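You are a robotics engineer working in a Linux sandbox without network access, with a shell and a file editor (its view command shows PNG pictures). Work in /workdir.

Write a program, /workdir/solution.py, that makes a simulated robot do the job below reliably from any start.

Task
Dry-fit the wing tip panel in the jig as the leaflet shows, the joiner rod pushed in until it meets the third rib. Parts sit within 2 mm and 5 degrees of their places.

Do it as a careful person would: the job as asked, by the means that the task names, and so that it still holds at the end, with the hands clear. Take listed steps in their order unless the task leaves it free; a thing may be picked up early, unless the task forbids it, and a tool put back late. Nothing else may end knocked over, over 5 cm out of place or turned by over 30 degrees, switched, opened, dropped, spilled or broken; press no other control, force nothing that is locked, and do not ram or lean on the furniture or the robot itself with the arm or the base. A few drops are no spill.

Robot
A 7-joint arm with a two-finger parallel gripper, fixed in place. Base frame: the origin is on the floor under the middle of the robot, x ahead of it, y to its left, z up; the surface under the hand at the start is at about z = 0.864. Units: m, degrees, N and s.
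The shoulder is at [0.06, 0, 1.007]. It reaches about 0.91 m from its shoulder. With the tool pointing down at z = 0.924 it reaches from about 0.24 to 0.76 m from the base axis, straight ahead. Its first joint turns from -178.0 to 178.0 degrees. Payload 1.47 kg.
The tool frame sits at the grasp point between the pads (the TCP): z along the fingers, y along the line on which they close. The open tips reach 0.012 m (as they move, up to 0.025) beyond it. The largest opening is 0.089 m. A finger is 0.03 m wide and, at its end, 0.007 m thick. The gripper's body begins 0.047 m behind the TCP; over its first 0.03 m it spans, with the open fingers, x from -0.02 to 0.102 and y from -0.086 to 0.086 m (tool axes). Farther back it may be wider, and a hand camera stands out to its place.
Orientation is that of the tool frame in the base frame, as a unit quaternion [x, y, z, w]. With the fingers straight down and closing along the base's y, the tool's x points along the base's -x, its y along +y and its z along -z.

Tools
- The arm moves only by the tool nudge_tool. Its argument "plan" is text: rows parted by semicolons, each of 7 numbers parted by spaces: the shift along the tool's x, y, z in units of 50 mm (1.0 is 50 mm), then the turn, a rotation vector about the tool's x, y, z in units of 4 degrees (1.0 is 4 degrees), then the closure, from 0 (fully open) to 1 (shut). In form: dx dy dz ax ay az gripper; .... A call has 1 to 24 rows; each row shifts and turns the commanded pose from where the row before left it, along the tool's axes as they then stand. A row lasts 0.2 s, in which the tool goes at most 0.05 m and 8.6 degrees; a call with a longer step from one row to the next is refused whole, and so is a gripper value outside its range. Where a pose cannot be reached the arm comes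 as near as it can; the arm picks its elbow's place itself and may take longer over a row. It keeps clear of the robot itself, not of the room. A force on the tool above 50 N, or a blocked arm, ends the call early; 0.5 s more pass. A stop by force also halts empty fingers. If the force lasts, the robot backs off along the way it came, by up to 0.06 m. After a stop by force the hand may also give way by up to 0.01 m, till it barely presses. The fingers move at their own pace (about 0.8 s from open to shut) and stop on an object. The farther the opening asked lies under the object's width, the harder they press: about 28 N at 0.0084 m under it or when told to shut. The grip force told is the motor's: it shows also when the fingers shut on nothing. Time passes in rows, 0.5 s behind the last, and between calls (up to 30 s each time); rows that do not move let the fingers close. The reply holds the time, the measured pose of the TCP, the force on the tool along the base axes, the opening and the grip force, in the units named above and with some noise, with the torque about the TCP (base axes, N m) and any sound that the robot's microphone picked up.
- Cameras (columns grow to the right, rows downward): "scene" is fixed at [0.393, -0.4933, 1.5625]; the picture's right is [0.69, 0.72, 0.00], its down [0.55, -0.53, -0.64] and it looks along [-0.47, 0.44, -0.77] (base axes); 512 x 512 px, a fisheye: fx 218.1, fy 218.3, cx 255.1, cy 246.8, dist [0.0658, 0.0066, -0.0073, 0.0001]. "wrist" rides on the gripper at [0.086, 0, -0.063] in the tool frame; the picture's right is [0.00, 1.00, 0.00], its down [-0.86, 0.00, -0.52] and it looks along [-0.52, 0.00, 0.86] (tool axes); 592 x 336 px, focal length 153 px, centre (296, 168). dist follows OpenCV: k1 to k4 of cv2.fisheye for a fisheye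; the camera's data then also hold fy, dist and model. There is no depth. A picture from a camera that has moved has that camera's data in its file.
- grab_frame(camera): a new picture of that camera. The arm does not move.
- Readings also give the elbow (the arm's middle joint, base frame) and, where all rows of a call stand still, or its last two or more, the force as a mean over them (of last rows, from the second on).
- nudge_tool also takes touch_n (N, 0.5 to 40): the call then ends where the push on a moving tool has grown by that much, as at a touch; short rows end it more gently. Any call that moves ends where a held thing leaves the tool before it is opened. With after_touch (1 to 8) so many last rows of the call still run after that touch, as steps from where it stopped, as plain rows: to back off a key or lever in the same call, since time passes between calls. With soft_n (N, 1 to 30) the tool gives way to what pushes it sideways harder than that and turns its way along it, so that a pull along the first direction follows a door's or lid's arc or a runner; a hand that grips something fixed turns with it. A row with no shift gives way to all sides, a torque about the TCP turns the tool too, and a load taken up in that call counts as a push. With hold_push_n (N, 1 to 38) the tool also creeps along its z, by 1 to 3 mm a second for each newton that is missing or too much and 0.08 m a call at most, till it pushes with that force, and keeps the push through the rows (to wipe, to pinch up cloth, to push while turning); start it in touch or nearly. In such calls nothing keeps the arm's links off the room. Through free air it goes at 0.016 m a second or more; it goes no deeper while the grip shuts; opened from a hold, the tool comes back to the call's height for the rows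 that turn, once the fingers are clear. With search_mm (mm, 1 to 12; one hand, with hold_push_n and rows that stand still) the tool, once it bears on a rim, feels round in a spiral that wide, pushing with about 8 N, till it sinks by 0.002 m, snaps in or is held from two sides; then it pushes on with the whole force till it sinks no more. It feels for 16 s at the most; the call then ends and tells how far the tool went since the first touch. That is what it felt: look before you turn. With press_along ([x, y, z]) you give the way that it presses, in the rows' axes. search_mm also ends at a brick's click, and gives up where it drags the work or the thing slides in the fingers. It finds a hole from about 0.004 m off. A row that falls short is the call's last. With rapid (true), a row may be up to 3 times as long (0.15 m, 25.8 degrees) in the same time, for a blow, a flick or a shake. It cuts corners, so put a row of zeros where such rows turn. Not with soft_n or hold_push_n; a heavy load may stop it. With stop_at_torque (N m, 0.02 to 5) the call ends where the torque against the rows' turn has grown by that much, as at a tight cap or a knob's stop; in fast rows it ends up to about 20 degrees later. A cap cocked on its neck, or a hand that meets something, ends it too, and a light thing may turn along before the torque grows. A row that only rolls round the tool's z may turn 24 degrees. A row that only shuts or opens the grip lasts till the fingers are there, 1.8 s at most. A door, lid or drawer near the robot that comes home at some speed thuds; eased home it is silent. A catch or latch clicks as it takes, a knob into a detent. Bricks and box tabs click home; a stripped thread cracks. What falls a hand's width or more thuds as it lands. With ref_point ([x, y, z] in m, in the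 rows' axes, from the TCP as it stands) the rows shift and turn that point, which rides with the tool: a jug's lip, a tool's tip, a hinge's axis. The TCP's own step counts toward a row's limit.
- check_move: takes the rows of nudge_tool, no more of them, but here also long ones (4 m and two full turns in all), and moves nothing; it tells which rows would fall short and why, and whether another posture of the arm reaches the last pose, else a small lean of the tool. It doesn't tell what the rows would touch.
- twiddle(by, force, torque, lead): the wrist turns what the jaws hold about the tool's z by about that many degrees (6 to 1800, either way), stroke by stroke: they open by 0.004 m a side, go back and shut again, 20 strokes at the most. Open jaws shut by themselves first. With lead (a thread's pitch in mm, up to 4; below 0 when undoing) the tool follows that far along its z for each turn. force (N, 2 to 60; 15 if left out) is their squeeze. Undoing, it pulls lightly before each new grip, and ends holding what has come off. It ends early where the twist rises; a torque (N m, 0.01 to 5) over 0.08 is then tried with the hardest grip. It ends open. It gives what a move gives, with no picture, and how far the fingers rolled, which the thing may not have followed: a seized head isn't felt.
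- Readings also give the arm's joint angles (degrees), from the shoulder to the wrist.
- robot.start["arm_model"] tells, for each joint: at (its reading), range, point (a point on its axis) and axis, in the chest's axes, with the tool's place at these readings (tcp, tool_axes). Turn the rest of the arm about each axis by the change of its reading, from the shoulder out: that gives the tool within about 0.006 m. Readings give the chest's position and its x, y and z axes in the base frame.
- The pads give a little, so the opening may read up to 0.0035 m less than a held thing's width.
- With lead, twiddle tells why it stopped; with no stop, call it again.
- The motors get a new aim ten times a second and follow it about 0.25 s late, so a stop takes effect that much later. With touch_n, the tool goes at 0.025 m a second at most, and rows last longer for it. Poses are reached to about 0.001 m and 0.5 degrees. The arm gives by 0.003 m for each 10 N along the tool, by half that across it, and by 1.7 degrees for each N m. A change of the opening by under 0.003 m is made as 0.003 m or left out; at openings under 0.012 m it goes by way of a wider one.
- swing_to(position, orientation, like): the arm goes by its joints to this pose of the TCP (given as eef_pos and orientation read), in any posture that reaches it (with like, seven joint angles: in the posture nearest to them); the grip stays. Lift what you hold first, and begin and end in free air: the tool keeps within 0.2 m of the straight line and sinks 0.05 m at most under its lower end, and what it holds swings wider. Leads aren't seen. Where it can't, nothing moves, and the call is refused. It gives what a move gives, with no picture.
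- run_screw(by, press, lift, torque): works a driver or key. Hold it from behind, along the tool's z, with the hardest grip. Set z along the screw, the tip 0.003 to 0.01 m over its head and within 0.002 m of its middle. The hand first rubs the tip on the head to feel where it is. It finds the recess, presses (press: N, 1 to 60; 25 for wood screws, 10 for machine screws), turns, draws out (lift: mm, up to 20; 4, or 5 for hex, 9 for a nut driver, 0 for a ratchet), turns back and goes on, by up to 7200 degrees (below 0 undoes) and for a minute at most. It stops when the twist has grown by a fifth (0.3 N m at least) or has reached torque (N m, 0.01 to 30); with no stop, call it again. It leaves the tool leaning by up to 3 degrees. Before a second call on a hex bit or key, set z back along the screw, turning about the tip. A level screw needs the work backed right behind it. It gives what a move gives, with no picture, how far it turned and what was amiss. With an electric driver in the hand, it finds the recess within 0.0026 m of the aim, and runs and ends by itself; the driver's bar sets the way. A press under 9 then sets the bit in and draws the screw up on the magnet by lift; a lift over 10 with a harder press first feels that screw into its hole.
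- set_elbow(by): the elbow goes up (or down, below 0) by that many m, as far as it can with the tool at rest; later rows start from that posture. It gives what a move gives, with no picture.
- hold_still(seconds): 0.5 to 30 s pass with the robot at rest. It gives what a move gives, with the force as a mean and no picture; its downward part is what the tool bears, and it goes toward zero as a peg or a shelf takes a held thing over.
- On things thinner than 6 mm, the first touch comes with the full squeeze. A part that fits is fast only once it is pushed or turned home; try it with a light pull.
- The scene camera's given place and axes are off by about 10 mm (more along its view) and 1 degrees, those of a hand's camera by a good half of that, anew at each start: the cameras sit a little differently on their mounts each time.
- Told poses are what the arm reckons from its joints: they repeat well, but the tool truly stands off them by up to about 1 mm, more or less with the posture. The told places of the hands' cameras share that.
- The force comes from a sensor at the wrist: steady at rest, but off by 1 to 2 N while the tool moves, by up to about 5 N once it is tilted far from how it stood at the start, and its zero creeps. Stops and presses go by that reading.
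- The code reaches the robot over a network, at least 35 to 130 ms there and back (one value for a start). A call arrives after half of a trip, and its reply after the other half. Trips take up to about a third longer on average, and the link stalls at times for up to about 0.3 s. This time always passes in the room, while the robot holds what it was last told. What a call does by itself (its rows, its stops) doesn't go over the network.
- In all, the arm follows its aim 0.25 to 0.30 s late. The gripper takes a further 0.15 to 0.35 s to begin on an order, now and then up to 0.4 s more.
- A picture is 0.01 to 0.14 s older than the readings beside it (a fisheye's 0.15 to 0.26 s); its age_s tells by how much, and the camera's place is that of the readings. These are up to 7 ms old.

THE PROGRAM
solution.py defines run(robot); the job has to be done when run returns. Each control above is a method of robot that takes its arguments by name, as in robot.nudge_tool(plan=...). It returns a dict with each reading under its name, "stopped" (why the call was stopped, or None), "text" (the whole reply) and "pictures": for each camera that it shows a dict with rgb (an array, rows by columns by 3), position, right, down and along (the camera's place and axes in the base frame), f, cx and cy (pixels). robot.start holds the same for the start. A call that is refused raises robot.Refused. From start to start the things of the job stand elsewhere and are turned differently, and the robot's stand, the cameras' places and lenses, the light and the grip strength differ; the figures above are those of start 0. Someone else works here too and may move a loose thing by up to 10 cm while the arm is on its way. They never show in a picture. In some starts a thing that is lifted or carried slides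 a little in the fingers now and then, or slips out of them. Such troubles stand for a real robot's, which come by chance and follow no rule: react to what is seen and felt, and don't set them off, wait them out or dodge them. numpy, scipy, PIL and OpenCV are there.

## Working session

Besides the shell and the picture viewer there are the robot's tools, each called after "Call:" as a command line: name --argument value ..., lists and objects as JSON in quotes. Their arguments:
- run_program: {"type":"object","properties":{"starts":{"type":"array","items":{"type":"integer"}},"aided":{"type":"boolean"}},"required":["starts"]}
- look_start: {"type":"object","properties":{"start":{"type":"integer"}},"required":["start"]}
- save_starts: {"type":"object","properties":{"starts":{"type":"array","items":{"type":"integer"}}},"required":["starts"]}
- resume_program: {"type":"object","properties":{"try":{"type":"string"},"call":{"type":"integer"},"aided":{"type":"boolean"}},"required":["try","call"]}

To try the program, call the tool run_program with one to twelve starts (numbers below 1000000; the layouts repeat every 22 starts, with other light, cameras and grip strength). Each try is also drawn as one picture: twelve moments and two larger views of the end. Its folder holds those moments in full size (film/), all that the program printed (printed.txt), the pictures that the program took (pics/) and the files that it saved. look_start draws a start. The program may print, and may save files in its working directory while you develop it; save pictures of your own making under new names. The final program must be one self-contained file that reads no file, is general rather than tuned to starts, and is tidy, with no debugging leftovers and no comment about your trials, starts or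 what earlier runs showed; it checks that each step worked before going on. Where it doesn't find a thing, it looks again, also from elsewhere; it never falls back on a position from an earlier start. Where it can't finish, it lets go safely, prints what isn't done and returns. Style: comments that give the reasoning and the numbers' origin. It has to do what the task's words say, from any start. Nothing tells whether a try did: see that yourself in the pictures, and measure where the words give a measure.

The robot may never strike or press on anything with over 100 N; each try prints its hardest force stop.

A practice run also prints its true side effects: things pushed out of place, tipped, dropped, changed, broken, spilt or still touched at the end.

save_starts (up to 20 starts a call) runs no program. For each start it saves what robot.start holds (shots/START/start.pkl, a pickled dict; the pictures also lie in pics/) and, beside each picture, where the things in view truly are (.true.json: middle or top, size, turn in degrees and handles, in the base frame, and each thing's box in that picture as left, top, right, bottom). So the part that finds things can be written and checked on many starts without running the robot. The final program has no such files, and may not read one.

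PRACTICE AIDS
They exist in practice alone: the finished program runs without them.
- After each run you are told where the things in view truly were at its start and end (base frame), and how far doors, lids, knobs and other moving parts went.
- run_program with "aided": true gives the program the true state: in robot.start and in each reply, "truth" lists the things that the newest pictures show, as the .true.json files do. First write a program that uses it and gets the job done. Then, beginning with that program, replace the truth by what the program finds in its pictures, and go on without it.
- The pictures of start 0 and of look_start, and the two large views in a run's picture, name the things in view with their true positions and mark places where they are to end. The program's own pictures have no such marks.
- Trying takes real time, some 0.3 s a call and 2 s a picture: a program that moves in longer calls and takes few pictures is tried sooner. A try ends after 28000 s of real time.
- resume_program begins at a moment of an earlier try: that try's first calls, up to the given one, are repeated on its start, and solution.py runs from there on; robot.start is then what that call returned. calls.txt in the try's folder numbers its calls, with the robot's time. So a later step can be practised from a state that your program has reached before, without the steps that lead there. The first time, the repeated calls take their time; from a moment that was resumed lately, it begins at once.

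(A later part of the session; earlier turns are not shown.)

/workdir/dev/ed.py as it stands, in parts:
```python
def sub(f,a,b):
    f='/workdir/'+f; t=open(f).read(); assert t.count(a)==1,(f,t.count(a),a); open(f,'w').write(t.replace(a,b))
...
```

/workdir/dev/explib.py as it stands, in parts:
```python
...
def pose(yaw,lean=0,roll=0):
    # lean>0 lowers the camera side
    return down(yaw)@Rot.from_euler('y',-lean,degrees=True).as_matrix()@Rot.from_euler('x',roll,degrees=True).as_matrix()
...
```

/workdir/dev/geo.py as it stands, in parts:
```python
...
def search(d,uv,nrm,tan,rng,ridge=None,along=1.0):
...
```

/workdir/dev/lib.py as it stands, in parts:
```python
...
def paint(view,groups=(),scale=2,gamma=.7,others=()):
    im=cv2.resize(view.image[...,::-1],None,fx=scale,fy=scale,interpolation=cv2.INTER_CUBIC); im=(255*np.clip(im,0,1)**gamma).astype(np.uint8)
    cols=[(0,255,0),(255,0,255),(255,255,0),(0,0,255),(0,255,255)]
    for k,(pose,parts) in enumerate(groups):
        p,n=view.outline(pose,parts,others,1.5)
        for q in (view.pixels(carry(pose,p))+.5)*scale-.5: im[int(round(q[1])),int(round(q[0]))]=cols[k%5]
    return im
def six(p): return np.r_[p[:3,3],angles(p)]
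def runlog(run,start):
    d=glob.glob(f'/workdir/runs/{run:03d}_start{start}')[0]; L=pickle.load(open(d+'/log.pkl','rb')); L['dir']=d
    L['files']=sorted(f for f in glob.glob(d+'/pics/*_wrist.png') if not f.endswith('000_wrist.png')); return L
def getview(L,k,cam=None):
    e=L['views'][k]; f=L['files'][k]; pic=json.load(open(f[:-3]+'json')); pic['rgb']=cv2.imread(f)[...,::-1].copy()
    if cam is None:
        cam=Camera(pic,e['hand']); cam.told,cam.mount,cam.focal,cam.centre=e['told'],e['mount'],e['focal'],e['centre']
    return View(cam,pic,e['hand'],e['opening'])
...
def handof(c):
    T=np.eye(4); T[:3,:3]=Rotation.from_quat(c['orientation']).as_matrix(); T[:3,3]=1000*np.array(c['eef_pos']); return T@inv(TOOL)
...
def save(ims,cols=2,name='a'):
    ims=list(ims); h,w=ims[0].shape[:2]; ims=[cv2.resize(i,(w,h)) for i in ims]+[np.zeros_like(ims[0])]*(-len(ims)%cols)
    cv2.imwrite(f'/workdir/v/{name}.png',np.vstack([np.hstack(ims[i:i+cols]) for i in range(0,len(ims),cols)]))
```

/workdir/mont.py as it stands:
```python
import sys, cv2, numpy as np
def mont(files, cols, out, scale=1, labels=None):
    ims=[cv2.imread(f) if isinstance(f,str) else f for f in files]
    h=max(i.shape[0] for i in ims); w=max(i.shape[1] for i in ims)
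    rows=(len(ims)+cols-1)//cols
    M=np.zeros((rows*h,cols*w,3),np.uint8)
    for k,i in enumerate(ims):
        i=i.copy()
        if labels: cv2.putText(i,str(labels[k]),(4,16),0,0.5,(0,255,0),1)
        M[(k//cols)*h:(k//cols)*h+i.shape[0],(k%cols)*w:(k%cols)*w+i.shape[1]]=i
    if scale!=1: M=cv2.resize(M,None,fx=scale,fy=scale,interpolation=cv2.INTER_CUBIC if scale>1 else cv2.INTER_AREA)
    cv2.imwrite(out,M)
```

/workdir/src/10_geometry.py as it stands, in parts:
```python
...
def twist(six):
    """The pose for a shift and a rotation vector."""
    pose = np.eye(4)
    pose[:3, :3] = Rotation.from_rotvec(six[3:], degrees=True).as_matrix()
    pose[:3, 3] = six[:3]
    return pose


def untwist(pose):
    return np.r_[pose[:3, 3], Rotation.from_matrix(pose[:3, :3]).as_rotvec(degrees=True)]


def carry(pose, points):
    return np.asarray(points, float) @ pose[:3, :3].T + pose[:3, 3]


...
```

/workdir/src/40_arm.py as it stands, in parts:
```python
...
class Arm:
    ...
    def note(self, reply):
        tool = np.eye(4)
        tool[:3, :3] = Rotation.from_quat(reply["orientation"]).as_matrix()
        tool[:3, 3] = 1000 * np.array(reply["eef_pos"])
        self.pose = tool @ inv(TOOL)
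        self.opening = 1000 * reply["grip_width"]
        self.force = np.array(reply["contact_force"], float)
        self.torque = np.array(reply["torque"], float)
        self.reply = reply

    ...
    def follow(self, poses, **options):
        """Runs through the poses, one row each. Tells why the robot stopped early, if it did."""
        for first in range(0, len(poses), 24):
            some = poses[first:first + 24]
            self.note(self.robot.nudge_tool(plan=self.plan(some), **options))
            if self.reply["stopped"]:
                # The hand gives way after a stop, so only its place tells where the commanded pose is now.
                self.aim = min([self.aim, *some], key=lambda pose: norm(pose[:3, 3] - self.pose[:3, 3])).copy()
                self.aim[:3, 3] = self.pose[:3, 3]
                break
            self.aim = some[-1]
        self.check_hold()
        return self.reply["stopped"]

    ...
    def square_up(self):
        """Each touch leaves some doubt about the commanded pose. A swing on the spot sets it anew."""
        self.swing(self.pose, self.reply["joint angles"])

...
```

```bash
cd /workdir; cat dev/lib.py dev/slips.py dev/grep.sh dev/track.py dev/ed.py; cat exp/e7.py; ls runs | grep -E "^02[78]"; tail -15 runs/028_start32/notes.txt
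```

```text
# offline access to the program's parts
import sys, glob, pickle, json, time
sys.path.insert(0,'/workdir')
from mont import mont
exec(compile(''.join(open(_f).read() for _f in sorted(glob.glob('/workdir/src/[1-7]*.py'))),'src','exec'))
np.set_printoptions(precision=2,suppress=True,linewidth=170)
def old(run,k,cam=None):
    d=pickle.load(open(glob.glob(f'/workdir/runs/{run}*/*_{k:02d}.pkl')[0],'rb'))
    T=np.eye(4); T[:3,:3]=d['R']; T[:3,3]=d['eef']*1000; hand=T@inv(TOOL)
    if cam is None: cam=Camera(d,hand)
    return View(cam,d,hand,d['w']*1000)
class FakeRobot:
    def __init__(s,n): s.start=pickle.load(open(f'/workdir/shots/{n}/start.pkl','rb'))
def paint(view,groups=(),scale=2,gamma=.7,others=()):
    im=cv2.resize(view.image[...,::-1],None,fx=scale,fy=scale,interpolation=cv2.INTER_CUBIC); im=(255*np.clip(im,0,1)**gamma).astype(np.uint8)
    cols=[(0,255,0),(255,0,255),(255,255,0),(0,0,255),(0,255,255)]
    for k,(pose,parts) in enumerate(groups):
        p,n=view.outline(pose,parts,others,1.5)
        for q in (view.pixels(carry(pose,p))+.5)*scale-.5: im[int(round(q[1])),int(round(q[0]))]=cols[k%5]
    return im
def six(p): return np.r_[p[:3,3],angles(p)]
def runlog(run,start):
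    d=glob.glob(f'/workdir/runs/{run:03d}_start{start}')[0]; L=pickle.load(open(d+'/log.pkl','rb')); L['dir']=d
    L['files']=sorted(f for f in glob.glob(d+'/pics/*_wrist.png') if not f.endswith('000_wrist.png')); return L
def getview(L,k,cam=None):
    e=L['views'][k]; f=L['files'][k]; pic=json.load(open(f[:-3]+'json')); pic['rgb']=cv2.imread(f)[...,::-1].copy()
    if cam is None:
        cam=Camera(pic,e['hand']); cam.told,cam.mount,cam.focal,cam.centre=e['told'],e['mount'],e['focal'],e['centre']
    return View(cam,pic,e['hand'],e['opening'])
def dimfit(items,par,build,prior=1.0,sigma=(1,1,1,.3,.3,.3),reaches=(2,1.5,1.25,1.25),others=()):
    """items: list of [view,pose]; build(par)->parts. Fits the dims and each view's pose."""
    keys=list(par); p0=np.array([par[k] for k in keys],float); x=p0.copy(); G=[it[1] for it in items]
    def E(x):
        out=[]
        for part in build(dict(zip(keys,x))): out.append(carry(part.pose,np.vstack([q.edges[:,:2] for q in part.shape])))
        return np.vstack(out)
    pr=np.array([prior.get(k,1.0) if isinstance(prior,dict) else prior for k in keys])
    for reach in reaches:
        parts=build(dict(zip(keys,x))); E0=E(x); dE=np.stack([(E(x+.01*e)-E0)/.01 for e in np.eye(len(x))],-1)
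        n=len(x); N=n+6*len(items); H=np.zeros((N,N)); b=np.zeros(N); res=[]
        for i,it in enumerate(items):
            v=it[0]; it[1]=fit([v],it[1],parts,sigma,others,reaches=(reach,)).pose; pose=it[1]
            P,nr=v.outline(pose,parts,others)
            d=E0[:,1]-E0[:,0]; t=np.clip(np.einsum('nej,ej->ne',P[:,None]-E0[None,:,0],d)/((d*d).sum(1)+1e-9),0,1)
            k=norm(E0[None,:,0]+t[...,None]*d-P[:,None],axis=2).argmin(1); t=t[np.arange(len(P)),k][:,None,None]
            px,J6=slopes(lambda s:v.pixels(carry(pose@twist(s),P)),6); J6=np.einsum('ni,nij->nj',nr,J6)
            Jd=np.einsum('nj,njk->nk',J6[:,:3],(1-t)*dE[k,0]+t*dE[k,1]); o,w=v.nearest_edges(px,nr,reach); res.append(o[w>.3])
            w=w/(1+(o/(reach/3))**2)/.4**2; J=np.c_[Jd,J6]; ix=np.r_[:n,n+6*i:n+6*i+6]
            H[np.ix_(ix,ix)]+=J.T@(w[:,None]*J); b[ix]+=J.T@(w*o)
            h=1/np.array(sigma)**2; H[ix[n:],ix[n:]]+=h; b[ix[n:]]-=h*untwist(inv(G[i])@pose)
        H[range(n),range(n)]+=1/pr**2; b[:n]-=(x-p0)/pr**2; s=np.linalg.solve(H,b); x+=s[:n]
        for i,it in enumerate(items): it[1]=it[1]@twist(s[n+6*i:n+6*i+6])
    print('mad',1.48*np.median(np.abs(np.concatenate(res))))
    r=dict(zip(keys,x)); print({k:round(float(v),2) for k,v in r.items()}); return r
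def survey3():
    V=[old('006',0)]; cam=V[0].camera; V+=[old('006',k,cam) for k in range(1,61)]
    J=frame(267,523,880,-45); seen=[fit([v],comb(v,J,alone(JIG),(9,9,6,0,0,0),(1.5,1.5,2,1,1,1))[0],alone(JIG),[5,5,5,1,1,1],reaches=(3,2,1.5,1.25)).pose for v in V[:30]]
    J=calibrate(cam,V[:30],seen,880.3); print(six(J),untwist(inv(cam.told)@cam.mount)); return V,J
def views3():
    m,J=pickle.load(open('/workdir/dev/cal3.pkl','rb')); V=[old('006',0)]; cam=V[0].camera; cam.mount=m
    return V+[old('006',k,cam) for k in range(1,61)],J
def crop(v,im,pose,w=130,h=70,scale=4):
    c=v.pixels(pose[:3,3][None])[0]; x=int(np.clip(c[0]-w/2,0,592-w))*scale; y=int(np.clip(c[1]-h/2,0,336-h))*scale; return im[y:y+h*scale,x:x+w*scale]
def truth(n):
    T={}
    for f in glob.glob(f'/workdir/shots/{n}/pics/*.true.json'):
        for t in json.load(open(f))['things']: T.setdefault(t['name'],t)
    return T
def handof(c):
    T=np.eye(4); T[:3,:3]=Rotation.from_quat(c['orientation']).as_matrix(); T[:3,3]=1000*np.array(c['eef_pos']); return T@inv(TOOL)
def after(L,t): return [k for k,e in enumerate(L['views']) if L['calls'][e['call']-1]['t']>t]
def save(ims,cols=2,name='a'):
    ims=list(ims); h,w=ims[0].shape[:2]; ims=[cv2.resize(i,(w,h)) for i in ims]+[np.zeros_like(ims[0])]*(-len(ims)%cols)
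    cv2.imwrite(f'/workdir/v/{name}.png',np.vstack([np.hstack(ims[i:i+cols]) for i in range(0,len(ims),cols)]))
# slips.py run [starts]: true in-hand drift while carrying, and things that moved by themselves
exec(open('/workdir/dev/lib.py').read())
import os
def carried(L):
    base=None; out=[]; prev={}
    for k,c in enumerate(L['calls']):
        h=handof(c); T=c.get('truth') or []
        closed=c['grasp_force']>8
        if closed and base is None and c['grip_width']>.0015:
            near=[t for t in T if any(w in t['name'] for w in ('spar','edge','rib','block','rod')) and 'holder' not in t['name']]
            def d(t):
                q=carry(inv(h),1000*np.array(t['centre'])); return abs(q[1])*4+abs(q[0])*.3+abs(q[2])*.3
            if near:
                t=min(near,key=d); base=(t['name'],carry(inv(h),1000*np.array(t['centre'])),1000*np.array(t['centre']),t['tilt']); last=base[1]; lastc=base[2]
        elif base is not None and not closed: base=None
        elif base is not None:
            same=[t for t in T if t['name']==base[0]]
            if not same: continue
            t=min(same,key=lambda t:norm(carry(inv(h),1000*np.array(t['centre']))-last)); q=carry(inv(h),1000*np.array(t['centre']))
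            if norm(q-last)>2.2:
                print(f"   call {k} t {c['t']} {base[0]} moved in hand {q-last} total {q-base[1]} tilt {t['tilt']} w {c['grip_width']} hz {h[2,3]:.0f} {str(c['stopped'])[:70]}"); last=q
def moved(L):
    prev={}
    for k,c in enumerate(L['calls']):
        h=handof(c)
        for t in c.get('truth') or []:
            n=t['name']; p=1000*np.array(t['centre'])
            if ' rib' in n or 'yaw' not in t or 'sheet' in n: continue
            if n in prev and norm(p-prev[n][0])>6 and c['grasp_force']<8 and not prev[n][1]: print(f"   call {k} t {c['t']} MOVED {n} by {p-prev[n][0]} yaw {prev[n][2]}->{t['yaw']} hand dist {norm(h[:3,3]-prev[n][0]):.0f}")
            prev[n]=(p,c['grasp_force']>=8,t['yaw'])
run=int(sys.argv[1])
for d in sorted(glob.glob(f'/workdir/runs/{run:03d}_start*'),key=lambda d:int(d.split('start')[1])):
    n=int(d.split('start')[1])
    if sys.argv[2:] and str(n) not in sys.argv[2:]: continue
    L=runlog(run,n); notes=open(d+'/notes.txt').read()
    print(n, 'last', [l for l in notes.splitlines() if 'KEEP' in l][-1:], 'gave up',notes.count('GAVE UP'),'pecks',notes.count('peck'), notes.strip().splitlines()[-1][:90] if 'Traceback' in notes else '')
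    carried(L); moved(L)
#!/bin/bash
# grep.sh run pattern
for d in $(ls -d /workdir/runs/$1_start* | sort -V); do echo "== ${d##*start}"; grep -E "$2" $d/notes.txt | cut -c1-${3:-140}; done
# track.py run start name [t0]: prints the true pose of things with that name, in the jig's frame, when it changes
exec(open('/workdir/dev/lib.py').read())
L=runlog(int(sys.argv[1]),int(sys.argv[2])); J=L['jig']; J0=frame(*J[:2,3],880.3,-45); last=None; t0=float(sys.argv[4]) if sys.argv[4:] else 0
for c in L['calls']:
    T=[t for t in c['truth'] if any(n in t['name'] for n in sys.argv[3].split(','))]
    t=[(t['name'][:6],tuple(carry(inv(J0),1000*np.array(t['centre'])).round(1).tolist()),t['yaw']+45,t['tilt']) for t in T]
    if t!=last and t and c['t']>t0: print(c['t'],six(inv(J)@handof(c)).round(1),c['grip_width'],*t)
    last=t
def sub(f,a,b):
    f='/workdir/'+f; t=open(f).read(); assert t.count(a)==1,(f,t.count(a),a); open(f,'w').write(t.replace(a,b))
def between(f,a,b,new):
    f='/workdir/'+f; t=open(f).read(); i=t.index(a); j=t.index(b,i+1) if b else len(t); open(f,'w').write(t[:i]+new+t[j:])
import random
def drop(job, part):
    arm = job.arm; pose = job.locate(part)[2]; grip = job.grip_on(part, pose)
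    arm.travel(leaning(above(grip, 28)), job.bench + CLEAR); arm.feel(grip, 3); arm.grip(0)
    h = random.uniform(25, 60); arm.go(leaning(above(arm.aim, h)), 10)
    job.waiting = [p for p in job.waiting if p is not part]
    arm.grip(part.width + 4); job.withdraw(); arm.set_opening(FULL_OPENING)
    first = len(LOG['views']); base = frame(*pose[:2, 3], job.bench + 95, bearing(pose))
    for x, y in ((-10, 0), (-60, 60), (-60, -60)):
        arm.go(leaning(base @ frame(x, y))); arm.look()
    LOG.setdefault('drops', []).append(dict(part=part.name, pose=pose, h=h, first=first, stands=dict(job.stands), waiting=[p.name for p in job.waiting], bench=job.bench, white=job.white, jig=job.jig,
         fitted=[([p.name for p in PARTS if p.shape is b.shape][0], b.pose) for b in job.fitted]))
def run(robot):
    quiet(); random.seed(int(robot.start['pictures']['wrist']['rgb'].sum()))
    job = Job(robot)
    try:
        job.survey(); LOG['jig'] = job.jig; kind = random.choice('ABCC')
        if kind != 'A': job.install(MAIN_SPAR, frame(0, SPAR_Y), job.put_spar, M['spar'])
        if kind == 'C': job.install(EDGE, frame(0, 72.2), job.put_edge, M['edge'])
        for part in dict(A=[MAIN_SPAR], B=[EDGE], C=[NOSE, CAP])[kind] + [HELD_RIBS[1], HELD_RIBS[4], JOINER_ROD, BLOCK]:
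            try: drop(job, part)
            except Trouble: print(traceback.format_exc())
    except Exception as e: print(traceback.format_exc()); builtins.print(repr(e))
    dump()
027_start15
027_start16
027_start17
027_start18
027_start19
027_start21
027_start23
027_start24
027_start25
027_start28
027_start30
027_start44
028_start15
028_start17
028_start28
028_start31
028_start32
028_start33
028_start34
028_start35
028_start36
028_start37
  File "solution.py", line 1192, in run
    try: drop(job, part)
         ~~~~^^^^^^^^^^^
  File "solution.py", line 1181, in drop
    arm.go(leaning(base @ frame(x, y))); arm.look()
    ~~~~~~^^^^^^^^^^^^^^^^^^^^^^^^^^^^^
  File "solution.py", line 607, in go
    raise Trouble(f"the arm did not get through ({stopped or 'out of reach'})")
<run_path>.Trouble: the arm did not get through (out of reach)

joiner rod stand [-0.26 -0.38 -0.63  0.25 -0.04 -0.74] 0.82
   part [ 0.25  0.15 -0.17  0.04  0.    0.  ] 0.99
   flips 0.89
tip block stand [-0.33 -0.35 -0.24  0.    0.08  0.34] 0.92
   part [-0.03  0.11 -0.07 -0.08  0.05  0.45] 0.93
```

View /workdir/start0/pics/000_scene.png

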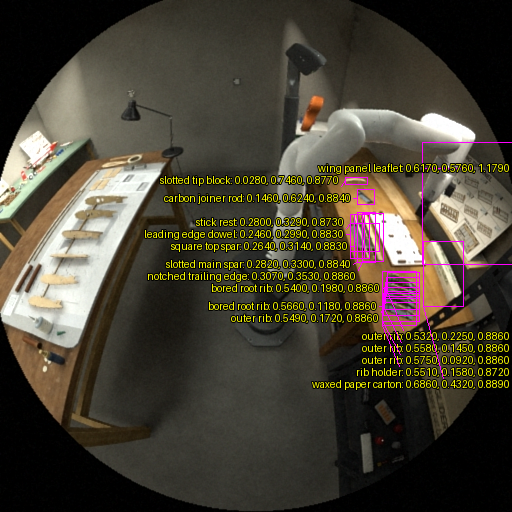

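```bash
cd /workdir; cat > /tmp/a.py <<'E'
exec(open('/workdir/dev/lib.py').read())
L=runlog(28,32)
C=L['calls']
for k,c in enumerate(C):
    if c['stopped'] and k in L['plans']:
        aim,P=L['plans'][k]; h=handof(c)
        a=aim[:3,3]; b=P[-1][:3,3]; u=(b-a)/norm(b-a); d=h[:3,3]-a; off=d-(d@u)*u
        print(k, round(d@u,1), 'of', round(norm(b-a),1), 'off line', off, np.array(c['contact_force']), c['stopped'][:40])
print([c['text'] for c in C if c['stopped']][3])
# out of reach
for k,c in enumerate(C):
    if k in L['plans'] and not c['stopped']:
        m=untwist(inv(L['plans'][k][1][-1])@handof(c))
        if norm(m[:3])>2 or norm(m[3:])>1.2: print(k,m,c['joint angles'],c['text'][:200].replace('\n',' '))
E
python3 /tmp/a.py
```

```text
7 26.4 of 37.0 off line [0.23 0.24 0.  ] [-0.3 -0.2  0.7] stopped in row 11: the force on the tool
8 0.0 of 10.6 off line [ 0.  -0.1  0. ] [-0.1 -0.5  0.7] stopped in row 2: the force on the tool 
24 3.3 of 7.0 off line [-0.46 -0.46 -0.81] [ 0.3 -0.4  0. ] stopped in row 2: the force on the tool 
26 9.8 of 19.0 off line [0.14 0.61 0.  ] [-0.1 -0.2  0.2] stopped in row 6: the force on the tool 
29 0.0 of 8.2 off line [-0.62 -0.05  0.  ] [ 0.  -0.3 -0.1] stopped in row 2: the force on the tool 
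31 -0.1 of 0.0 off line [0.29 0.   0.  ] [-1.  -0.6 -0.1] stopped in row 4: the force on the tool 
32 5.8 of 7.2 off line [-0.08 -0.05  0.  ] [-0.1 -0.6  0.5] stopped in row 3: the force on the tool 
39 13.9 of 18.0 off line [0.39 0.18 0.  ] [-0.2 -0.2  0.9] stopped in row 7: the force on the tool 
45 13.9 of 18.0 off line [-0.   -0.11  0.  ] [-0.4 -0.3  0.9] stopped in row 7: the force on the tool 
60 8.4 of 12.0 off line [0.29 0.18 0.  ] [-0.5 -0.3  0.5] stopped in row 5: the force on the tool 
63 0.1 of 2.6 off line [-0.48  0.46 -0.  ] [-0.7 -0.5  1.5] stopped in row 1: the force on the tool 
64 2.7 of 5.0 off line [ 0.51 -0.51  0.2 ] [0.5 0.7 0.4] stopped in row 2: the force on the tool 
71 15.2 of 18.0 off line [-0.1  -0.44 -0.  ] [-0.1 -0.4  1. ] stopped in row 7: the force on the tool 
77 14.9 of 18.0 off line [-0.36  0.15 -0.  ] [-0.9 -1.   0.8] stopped in row 7: the force on the tool 
t: 63.2
eef_pos: [0.2793, 0.6053, 0.9217]
orientation: [0.385, 0.923, 0.002, 0.0]
contact_force: [-0.1, -0.2, 0.2]
torque: [-0.01, 0.03, 0.03]
grip_width: 0.0026
grasp_force: 25.4
joint angles: [61.9, 37.6, 12.2, 72.3, -7.9, 70.7, -60.5]
elbow: [0.1531, 0.1991, 1.2079]
joints allow a turn about the tool's z of: [250.0, -120.0]
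chest position: [0.0002, -0.0001, 1.0071]
chest axes: [[1.0, 0.0, 0.0], [0.0, 1.0, 0.0], [0.0, 0.0, 1.0]]
stopped in row 6: the force on the tool changed by as much as was asked; the commanded pose now lies on the row's line, as far along as the tool got
135 [-0.57 13.35 -1.09 -1.65 -0.4   0.56] [19.3, 4.0, 5.7, 109.9, -2.2, 65.7, -4.3] t: 227.5 eef_pos: [0.5114, 0.2036, 0.9823] orientation: [0.965, 0.26, 0.007, 0.013] contact_force: [-15.0, 15.9, -1.2] torque: [-0.97, -1.03, -0.29] grip_width: 0.0861 grasp_force: 0.1 joint angles: [
137 [-0.49 12.96  0.21 -1.84 -0.7   0.53] [19.3, 3.7, 5.7, 110.1, -2.3, 65.4, -4.1] t: 229.2 eef_pos: [0.5115, 0.2033, 0.9836] orientation: [0.966, 0.26, 0.01, 0.014] contact_force: [-15.0, 15.1, 0.3] torque: [-0.94, -1.11, -0.31] grip_width: 0.0865 grasp_force: 0.1 joint angles: [19
```

```bash
cd /workdir; cat > /tmp/a.py <<'E'
exec(open('/workdir/dev/lib.py').read())
L=runlog(28,32)
C=L['calls']; J=L['jig']; print(six(J))
for k in range(130,140): print(k,C[k]['t'],six(inv(J)@handof(C[k])),J[:3,:3].T@np.array(C[k]['contact_force']),J[:3,:3].T@np.array(C[k]['torque']),C[k]['grip_width'])
for t in C[134]['truth']: print(t['name'],carry(inv(J),1000*np.array(t['centre'])),t.get('size'))
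ks=[k for k,e in enumerate(L['views']) if 128<e['call']<140]; print(ks,[L['views'][k]['call'] for k in ks])
save([paint(getview(L,k),scale=1) for k in ks])
E
python3 /tmp/a.py; ls runs/028_start32 runs/028_start32/film; cat runs/028_start32/printed.txt | tail -20
```

```text
[339.33 593.98 879.7  -45.03   0.     0.  ]
130 221.5 [369.96 -83.28  53.58  55.28 -10.03   0.02] [ 0.07 -0.49 -0.4 ] [0.08 0.01 0.  ] 0.0059
131 222.3 [370.04 -83.42  53.17  55.29  -9.9   -0.08] [ 0.07 -0.35 -0.4 ] [0.06 0.01 0.  ] 0.0059
132 223.1 [369.97 -83.78  58.47  55.29  -9.9   -0.08] [ 0.14 -0.42 -0.3 ] [0.06 0.01 0.01] 0.0059
133 224.9 [367.02 -93.17  78.7   74.69   0.22   0.06] [ 0.21 -0.21 -0.3 ] [0.02 0.05 0.  ] 0.0884
134 226.0 [ 296.07 -125.69   78.4    74.58    0.11    0.03] [ 0.28 -0.14 -0.6 ] [0.01 0.06 0.  ] 0.0884
135 227.5 [ 398.53 -154.19   77.61   75.19   -0.39   -1.65] [-21.85   0.63  -1.2 ] [ 0.04 -1.41 -0.29] 0.0861
136 228.3 [ 398.15 -154.49   77.51   75.16   -0.36   -1.76] [-2.12 -0.85 -0.6 ] [ 0.06 -0.11 -0.1 ] 0.0884
137 229.2 [ 398.93 -154.22   78.91   75.17   -0.69   -1.85] [-21.28   0.06   0.3 ] [ 0.12 -1.45 -0.31] 0.0865
138 230.0 [ 398.87 -154.56   78.72   75.06   -0.63   -2.07] [-1.63 -0.5  -0.6 ] [ 0.08 -0.07 -0.02] 0.0884
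139 232.6 [  23.19 -234.83  153.4   117.46   -0.23    0.12] [ 0.07 -0.49  0.  ] [0.08 0.04 0.01] 0.0884
slotted main spar [ -0.94 -34.87   9.3 ] [0.295, 0.003, 0.018]
notched trailing edge [-0.29 71.9   4.3 ] [0.295, 0.026, 0.008]
bored root rib [370.32 -83.47   6.3 ] [0.003, 0.15, 0.027]
bored root rib [299.58 -35.42   6.3 ] [0.003, 0.15, 0.027]
outer rib [277.65 -19.17   6.3 ] [0.003, 0.15, 0.027]
outer rib [323.63 -50.97   6.3 ] [0.003, 0.15, 0.027]
outer rib [346.27 -67.93   6.3 ] [0.003, 0.15, 0.027]
outer rib [392.25 -99.72   6.3 ] [0.003, 0.15, 0.027]
slotted tip block [-278.13  -32.18   -2.7 ] [0.02, 0.143, 0.027]
leading edge dowel [ -41.13 -247.73   -1.7 ] [0.273, 0.006, 0.006]
square top spar [ -36.91 -215.2     4.3 ] [0.273, 0.006, 0.006]
carbon joiner rod [-285.11 -200.48    4.3 ] [0.13, 0.01, 0.01]
rib holder [333.54 -60.86  -7.7 ] [0.18, 0.125, 0.016]
waxed paper carton [209.67 180.2    9.3 ] [0.31, 0.05, 0.05]
stick rest [ -31.27 -182.67   -6.7 ] [0.16, 0.104, 0.018]
wing panel leaflet [ 66.1  235.99 299.3 ] [0.42, 0.136, 0.29]
[25, 26] [134, 135]
runs/028_start32:
calls.txt
film
film.png
log.pkl
notes.txt
pics
printed.txt
solution.py

runs/028_start32/film:
00_0s.png
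01_27s.png
02_50s.png
03_73s.png
04_89s.png
05_108s.png
06_128s.png
07_151s.png
08_178s.png
09_225s.png
10_270s.png
11_308s.png
```

View /workdir/v/a.png

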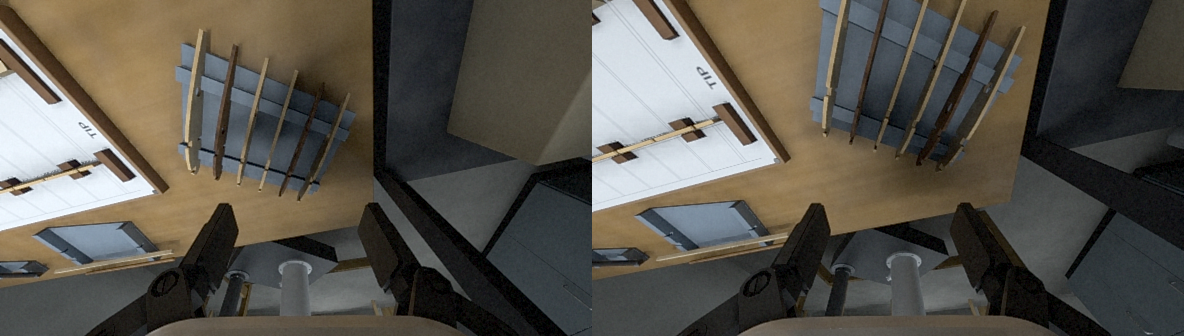

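View /workdir/runs/028_start32/film/09_225s.png

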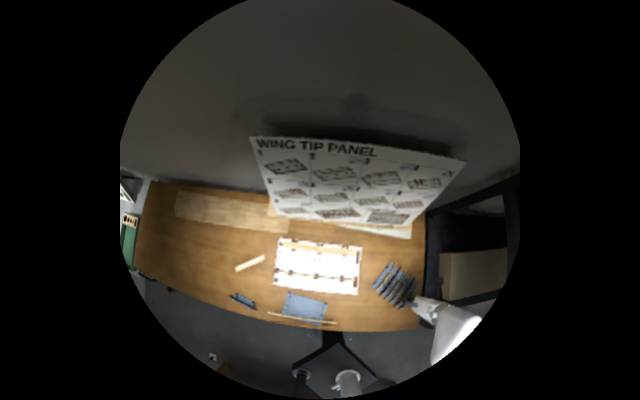

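```bash
cd /workdir; cat > /tmp/a.py <<'E'
exec(open('/workdir/dev/lib.py').read())
import re
A=[];B=[]
for n in (15,17,28,31,32,33,34,35,36,37):
    L=runlog(28,n); C=L['calls']; drift=np.zeros(3)  # true commanded - my aim
    for k,c in enumerate(C):
        if k not in L['plans']:
            if 'swing' in c['text'] or k not in L['plans']: drift=np.zeros(3)
            continue
        aim,P=L['plans'][k]; h=handof(c)
        if c['stopped']:
            m=re.search(r'row (\d+)',c['stopped']); r=int(m.group(1)); Q=[aim]+P
            a=Q[r-1][:3,3]+drift; b=Q[r][:3,3]+drift
            if norm(b-a)<1e-3: drift=a-h[:3,3]; continue
            u=(b-a)/norm(b-a); p=a+((h[:3,3]-a)@u)*u; drift=p-h[:3,3]
        elif norm(drift)>0 and norm(c['contact_force'])<1.5 and norm(P[-1][:3,3]-aim[:3,3])>5:
            A.append(h[:3,3]-P[-1][:3,3]); B.append(drift.copy())
A=np.array(A);B=np.array(B); print(len(A),'rms now',A.std(0),'with projection',(A-B).std(0),'drift',B.std(0))
print(set(re.sub(r'\d+','N',c['stopped']) for n in (15,17,28,31,32,33) for c in runlog(28,n)['calls'] if c['stopped']))
print(set(re.sub(r'\d+','N',c['stopped']) for n in (15,16,17,18,19,21,23,24,25,28,30,44) for c in runlog(27,n)['calls'] if c['stopped']))
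E
python3 /tmp/a.py
```

```text
37 rms now [0.36 0.4  0.43] with projection [0.26 0.34 0.45] drift [0.31 0.36 0.18]
{"stopped in row N: the force on the tool changed by as much as was asked; the commanded pose now lies on the row's line, as far along as the tool got"}
{"stopped in row N: the force on the tool changed by as much as was asked; the commanded pose now lies on the row's line, as far along as the tool got", 'stopped in row N: the held thing left the tool; the commanded pose is now the measured one'}
```

```bash
cd /workdir; python3 - <<'E'
exec(open('dev/ed.py').read())
sub('src/40_arm.py','''                # The hand gives way after a stop, so only its place tells where the commanded pose is now.
                self.aim = min([self.aim, *some], key=lambda pose: norm(pose[:3, 3] - self.pose[:3, 3])).copy()
                self.aim[:3, 3] = self.pose[:3, 3]
''','''                # After a stop the commanded pose lies on the rows' line, as far along as the hand got.
                line = (before @ twist(share * untwist(inv(before) @ after))
                        for before, after in zip([self.aim, *some], some) for share in np.linspace(-0.5, 1, 25))
                self.aim = min(line, key=lambda pose: norm(untwist(inv(pose) @ self.pose)))
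''')
E
python3 dev/slips.py 27 16 30; grep -n -B3 -A12 DROPPED runs/027_start16/notes.txt runs/027_start30/notes.txt | cut -c1-200
cat > /tmp/a.py <<'E'
exec(open('/workdir/dev/lib.py').read())
ims=[]
for n in (16,30):
    L=runlog(27,n); C=L['calls']
    k=[k for k,c in enumerate(C) if c['stopped'] and 'left the tool' in c['stopped']]; print(n,k,[C[i]['t'] for i in k])
    ks=after(L,C[k[0]]['t'])
    for j in [ks[0]-1]+ks[:3]: ims.append(paint(getview(L,j),scale=1))
    print([t for t in C[k[0]+3]['truth'] if 'rib' in t['name'] and (t['tilt']>10 or 'holder' in t['name'])])
save(ims)
E
python3 /tmp/a.py
```

```text
16 last ['KEEP rib3 t 264.0'] gave up 0 pecks 0 <run_path>.Trouble: the rib 3 of the holder is nowhere to be seen
   call 173 t 276.5 outer rib moved in hand [-10.55 -16.27 -65.17] total [-10.55 -16.27 -65.17] tilt 90 w 0.0 hz 939 stopped in row 1: the held thing left the tool; the commanded pose is 
30 last ['KEEP rib4 t 313.1'] gave up 0 pecks 0 <run_path>.Trouble: the rib 4 of the holder is nowhere to be seen
   call 116 t 192.1 bored root rib moved in hand [-0.71  1.19 -1.72] total [-0.71  1.19 -1.72] tilt 1 w 0.0029 hz 939 None
runs/027_start16/notes.txt-73-rib 3 of the holder stand [-0.45 -0.19 -0.25  0.04 -0.15  0.16] 0.83
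runs/027_start16/notes.txt-74-   part [-0.09 -0.08  0.12 -0.03 -0.   -0.05] 0.81
runs/027_start16/notes.txt-75-   grip 3.3 [ 0.5  0.  -0.2] [-0.21 -0.1   0.01  0.02  0.05  0.03] on part [ -0.   0.   6.  90. -10.   0.]
runs/027_start16/notes.txt:76:DROPPED the rib 3 of the holder slipped out of the fingers
runs/027_start16/notes.txt-77-rib 3 of the holder stand [ 0.48  0.11 -0.5  -0.08  0.38  0.07] 0.64
runs/027_start16/notes.txt-78-   part [-0.97  2.46 -0.13 -0.82 -0.02  0.15] 0.26
runs/027_start16/notes.txt-79-Traceback (most recent call last):
runs/027_start16/notes.txt-80-  File "solution.py", line 1147, in run
runs/027_start16/notes.txt-81-    f(); LOG['jig'] = job.jig; keep(job, name)
runs/027_start16/notes.txt-82-    ~^^
runs/027_start16/notes.txt-83-  File "solution.py", line 1136, in <lambda>
runs/027_start16/notes.txt-84-    S += [(f'rib{k + 1}', lambda k=k, x=x: job.install(rib(k), frame(x, RIB_Y), job.put_rib, rib_marks(x))) for k, x in enumerate(STATIONS)]
runs/027_start16/notes.txt-85-                                           ~~~~~~~~~~~^^^^^^^^^^^^^^^^^^^^^^^^^^^^^^^^^^^^^^^^^^^^^^^^^^^^
runs/027_start16/notes.txt-86-  File "solution.py", line 986, in install
runs/027_start16/notes.txt-87-    held = self.fetch_block() if part is BLOCK else self.pick(part)
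runs/027_start16/notes.txt-88-                                                    ~~~~~~~~~^^^^^^
--
runs/027_start30/notes.txt-88-rib 4 of the holder stand [-0.16 -0.21 -0.08 -0.03 -0.03 -0.06] 0.9
runs/027_start30/notes.txt-89-   part [-0.01  0.14  0.02  0.07 -0.11 -0.  ] 0.98
runs/027_start30/notes.txt-90-   grip 3.1 [ 0.5 -0.3  0. ] [-0.26  0.52  0.54 -0.02  0.02  0.04] on part [ -0.   0.   6.  90. -10.   0.]
runs/027_start30/notes.txt:91:DROPPED the rib 4 of the holder slipped out of the fingers
runs/027_start30/notes.txt-92-rib 4 of the holder stand [-0.13  0.2  -0.24  0.04  0.08 -0.04] 0.69
runs/027_start30/notes.txt-93-   part [ 0.28 -0.61  0.06 -0.29 -0.01 -0.02] 0.14
runs/027_start30/notes.txt-94-rib 4 of the holder stand [0.32 0.14 0.29 0.02 0.33 0.07] 0.76
runs/027_start30/notes.txt-95-   part [ 0.23  0.41 -0.04 -0.16 -0.   -0.  ] 0.14
runs/027_start30/notes.txt-96-rib 4 of the holder stand [-1.65 -1.38 -0.01  0.02  0.36  0.06] 0.69
runs/027_start30/notes.txt-97-   part [-0.41 -1.74  0.08 -0.57 -0.02 -0.  ] 0.15
runs/027_start30/notes.txt-98-rib 4 of the holder stand [-0.13  0.78  0.35 -0.01  0.04 -0.01] 0.71
runs/027_start30/notes.txt-99-   part [ 0.08 -0.35  0.04 -0.14 -0.   -0.02] 0.16
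runs/027_start30/notes.txt-100-rib 4 of the holder stand [-0.56 -0.29 -0.35  0.11  0.2  -0.07] 0.69
runs/027_start30/notes.txt-101-   part [ 0.1  -1.38  0.05  0.28 -0.01  0.01] 0.15
runs/027_start30/notes.txt-102-Traceback (most recent call last):
runs/027_start30/notes.txt-103-  File "solution.py", line 1147, in run
16 [173] [276.5]
[{'name': 'outer rib', 'centre': [0.458, 0.247, 0.881], 'size': [0.003, 0.15, 0.027], 'yaw': 97.0, 'tilt': 90, 'foot_top_z': [0.88, 0.883]}, {'name': 'rib holder', 'centre': [0.455, 0.246, 0.872], 'size': [0.18, 0.125, 0.016], 'yaw': -48.0, 'tilt': 0, 'foot_top_z': [0.864, 0.88]}]
30 [] []Traceback (most recent call last):
  File "/tmp/a.py", line 6, in <module>
    ks=after(L,C[k[0]]['t'])
                 ~^^^
IndexError: list index out of range
```

View /workdir/v/a.png

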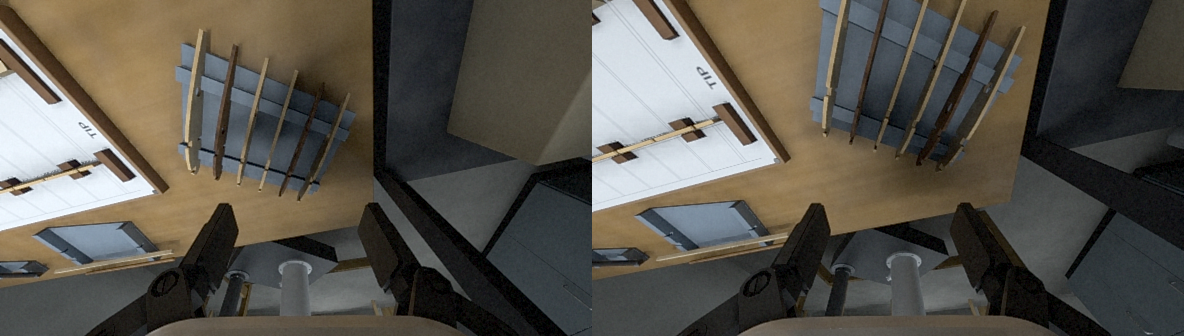

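```bash
cd /workdir; cat > /tmp/a.py <<'E'
exec(open('/workdir/dev/lib.py').read())
ims=[]
for n in (16,30):
    L=runlog(27,n); C=L['calls']
    k=[k for k in range(1,len(C)) if C[k]['grip_width']<.001 and .002<C[k-1]['grip_width']<.004 and C[k-1]['grasp_force']>8]; print(n,k,[C[i]['t'] for i in k])
    for i in range(k[0]-3,k[0]+2): print('  ',C[i]['t'],six(handof(C[i])),C[i]['grip_width'],C[i]['grasp_force'],C[i]['stopped'],C[i]['text'].split('\n')[-1][:100])
    ks=after(L,C[k[0]]['t'])
    for j in [ks[0]-1]+ks[:2]: ims.append(paint(getview(L,j),scale=1))
    print([t for t in C[k[0]+3]['truth'] if 'rib' in t['name'] and (t['tilt']>10 or 'holder' in t['name'])])
save([ims[i] for i in (0,3,1,4,2,5)])
E
python3 /tmp/a.py
```

```text
16 [173] [276.5]
   272.4 [447.32 257.38 878.08  41.64  -9.95   0.02] 0.0139 0.2 None chest axes: [[1.0, 0.0, 0.0], [0.0, 1.0, 0.0], [0.0, 0.0, 1.0]]
   274.0 [447.32 257.38 877.98  41.64  -9.95   0.02] 0.0033 24.6 None chest axes: [[1.0, 0.0, 0.0], [0.0, 1.0, 0.0], [0.0, 0.0, 1.0]]
   275.4 [446.82 257.88 903.08  41.64  -9.95   0.02] 0.0033 24.6 None chest axes: [[1.0, 0.0, 0.0], [0.0, 1.0, 0.0], [0.0, 0.0, 1.0]]
   276.5 [446.77 257.9  938.98  41.64 -10.06  -0.02] 0.0 22.4 stopped in row 1: the held thing left the tool; the commanded pose is now the measured one stopped in row 1: the held thing left the tool; the commanded pose is now the measured one
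   278.3 [446.77 257.9  938.98  41.64 -10.06  -0.02] 0.0139 0.0 None chest axes: [[1.0, 0.0, 0.0], [0.0, 1.0, 0.0], [0.0, 0.0, 1.0]]
[{'name': 'outer rib', 'centre': [0.458, 0.247, 0.881], 'size': [0.003, 0.15, 0.027], 'yaw': 97.0, 'tilt': 90, 'foot_top_z': [0.88, 0.883]}, {'name': 'rib holder', 'centre': [0.455, 0.246, 0.872], 'size': [0.18, 0.125, 0.016], 'yaw': -48.0, 'tilt': 0, 'foot_top_z': [0.864, 0.88]}]
30 [205] [325.4]
   321.5 [380.86 282.36 877.88  34.43  -9.97   0.03] 0.014 0.0 None chest axes: [[1.0, 0.0, 0.0], [0.0, 1.0, 0.0], [0.0, 0.0, 1.0]]
   323.3 [380.87 282.26 877.98  34.32  -9.98   0.04] 0.0031 25.2 None chest axes: [[1.0, 0.0, 0.0], [0.0, 1.0, 0.0], [0.0, 0.0, 1.0]]
   324.7 [381.66 281.76 902.78  34.43  -9.97   0.03] 0.0031 24.6 None chest axes: [[1.0, 0.0, 0.0], [0.0, 1.0, 0.0], [0.0, 0.0, 1.0]]
   325.4 [380.81 282.27 938.59  34.43 -10.08  -0.  ] 0.0 6.1 None chest axes: [[1.0, 0.0, 0.0], [0.0, 1.0, 0.0], [0.0, 0.0, 1.0]]
   327.4 [381.01 282.47 938.89  34.43 -10.08  -0.  ] 0.014 0.1 None chest axes: [[1.0, 0.0, 0.0], [0.0, 1.0, 0.0], [0.0, 0.0, 1.0]]
[{'name': 'outer rib', 'centre': [0.37, 0.303, 0.881], 'size': [0.003, 0.15, 0.027], 'yaw': -98.0, 'tilt': 90, 'foot_top_z': [0.88, 0.883]}, {'name': 'rib holder', 'centre': [0.372, 0.293, 0.872], 'size': [0.18, 0.125, 0.016], 'yaw': -56.0, 'tilt': 0, 'foot_top_z': [0.864, 0.88]}]
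```

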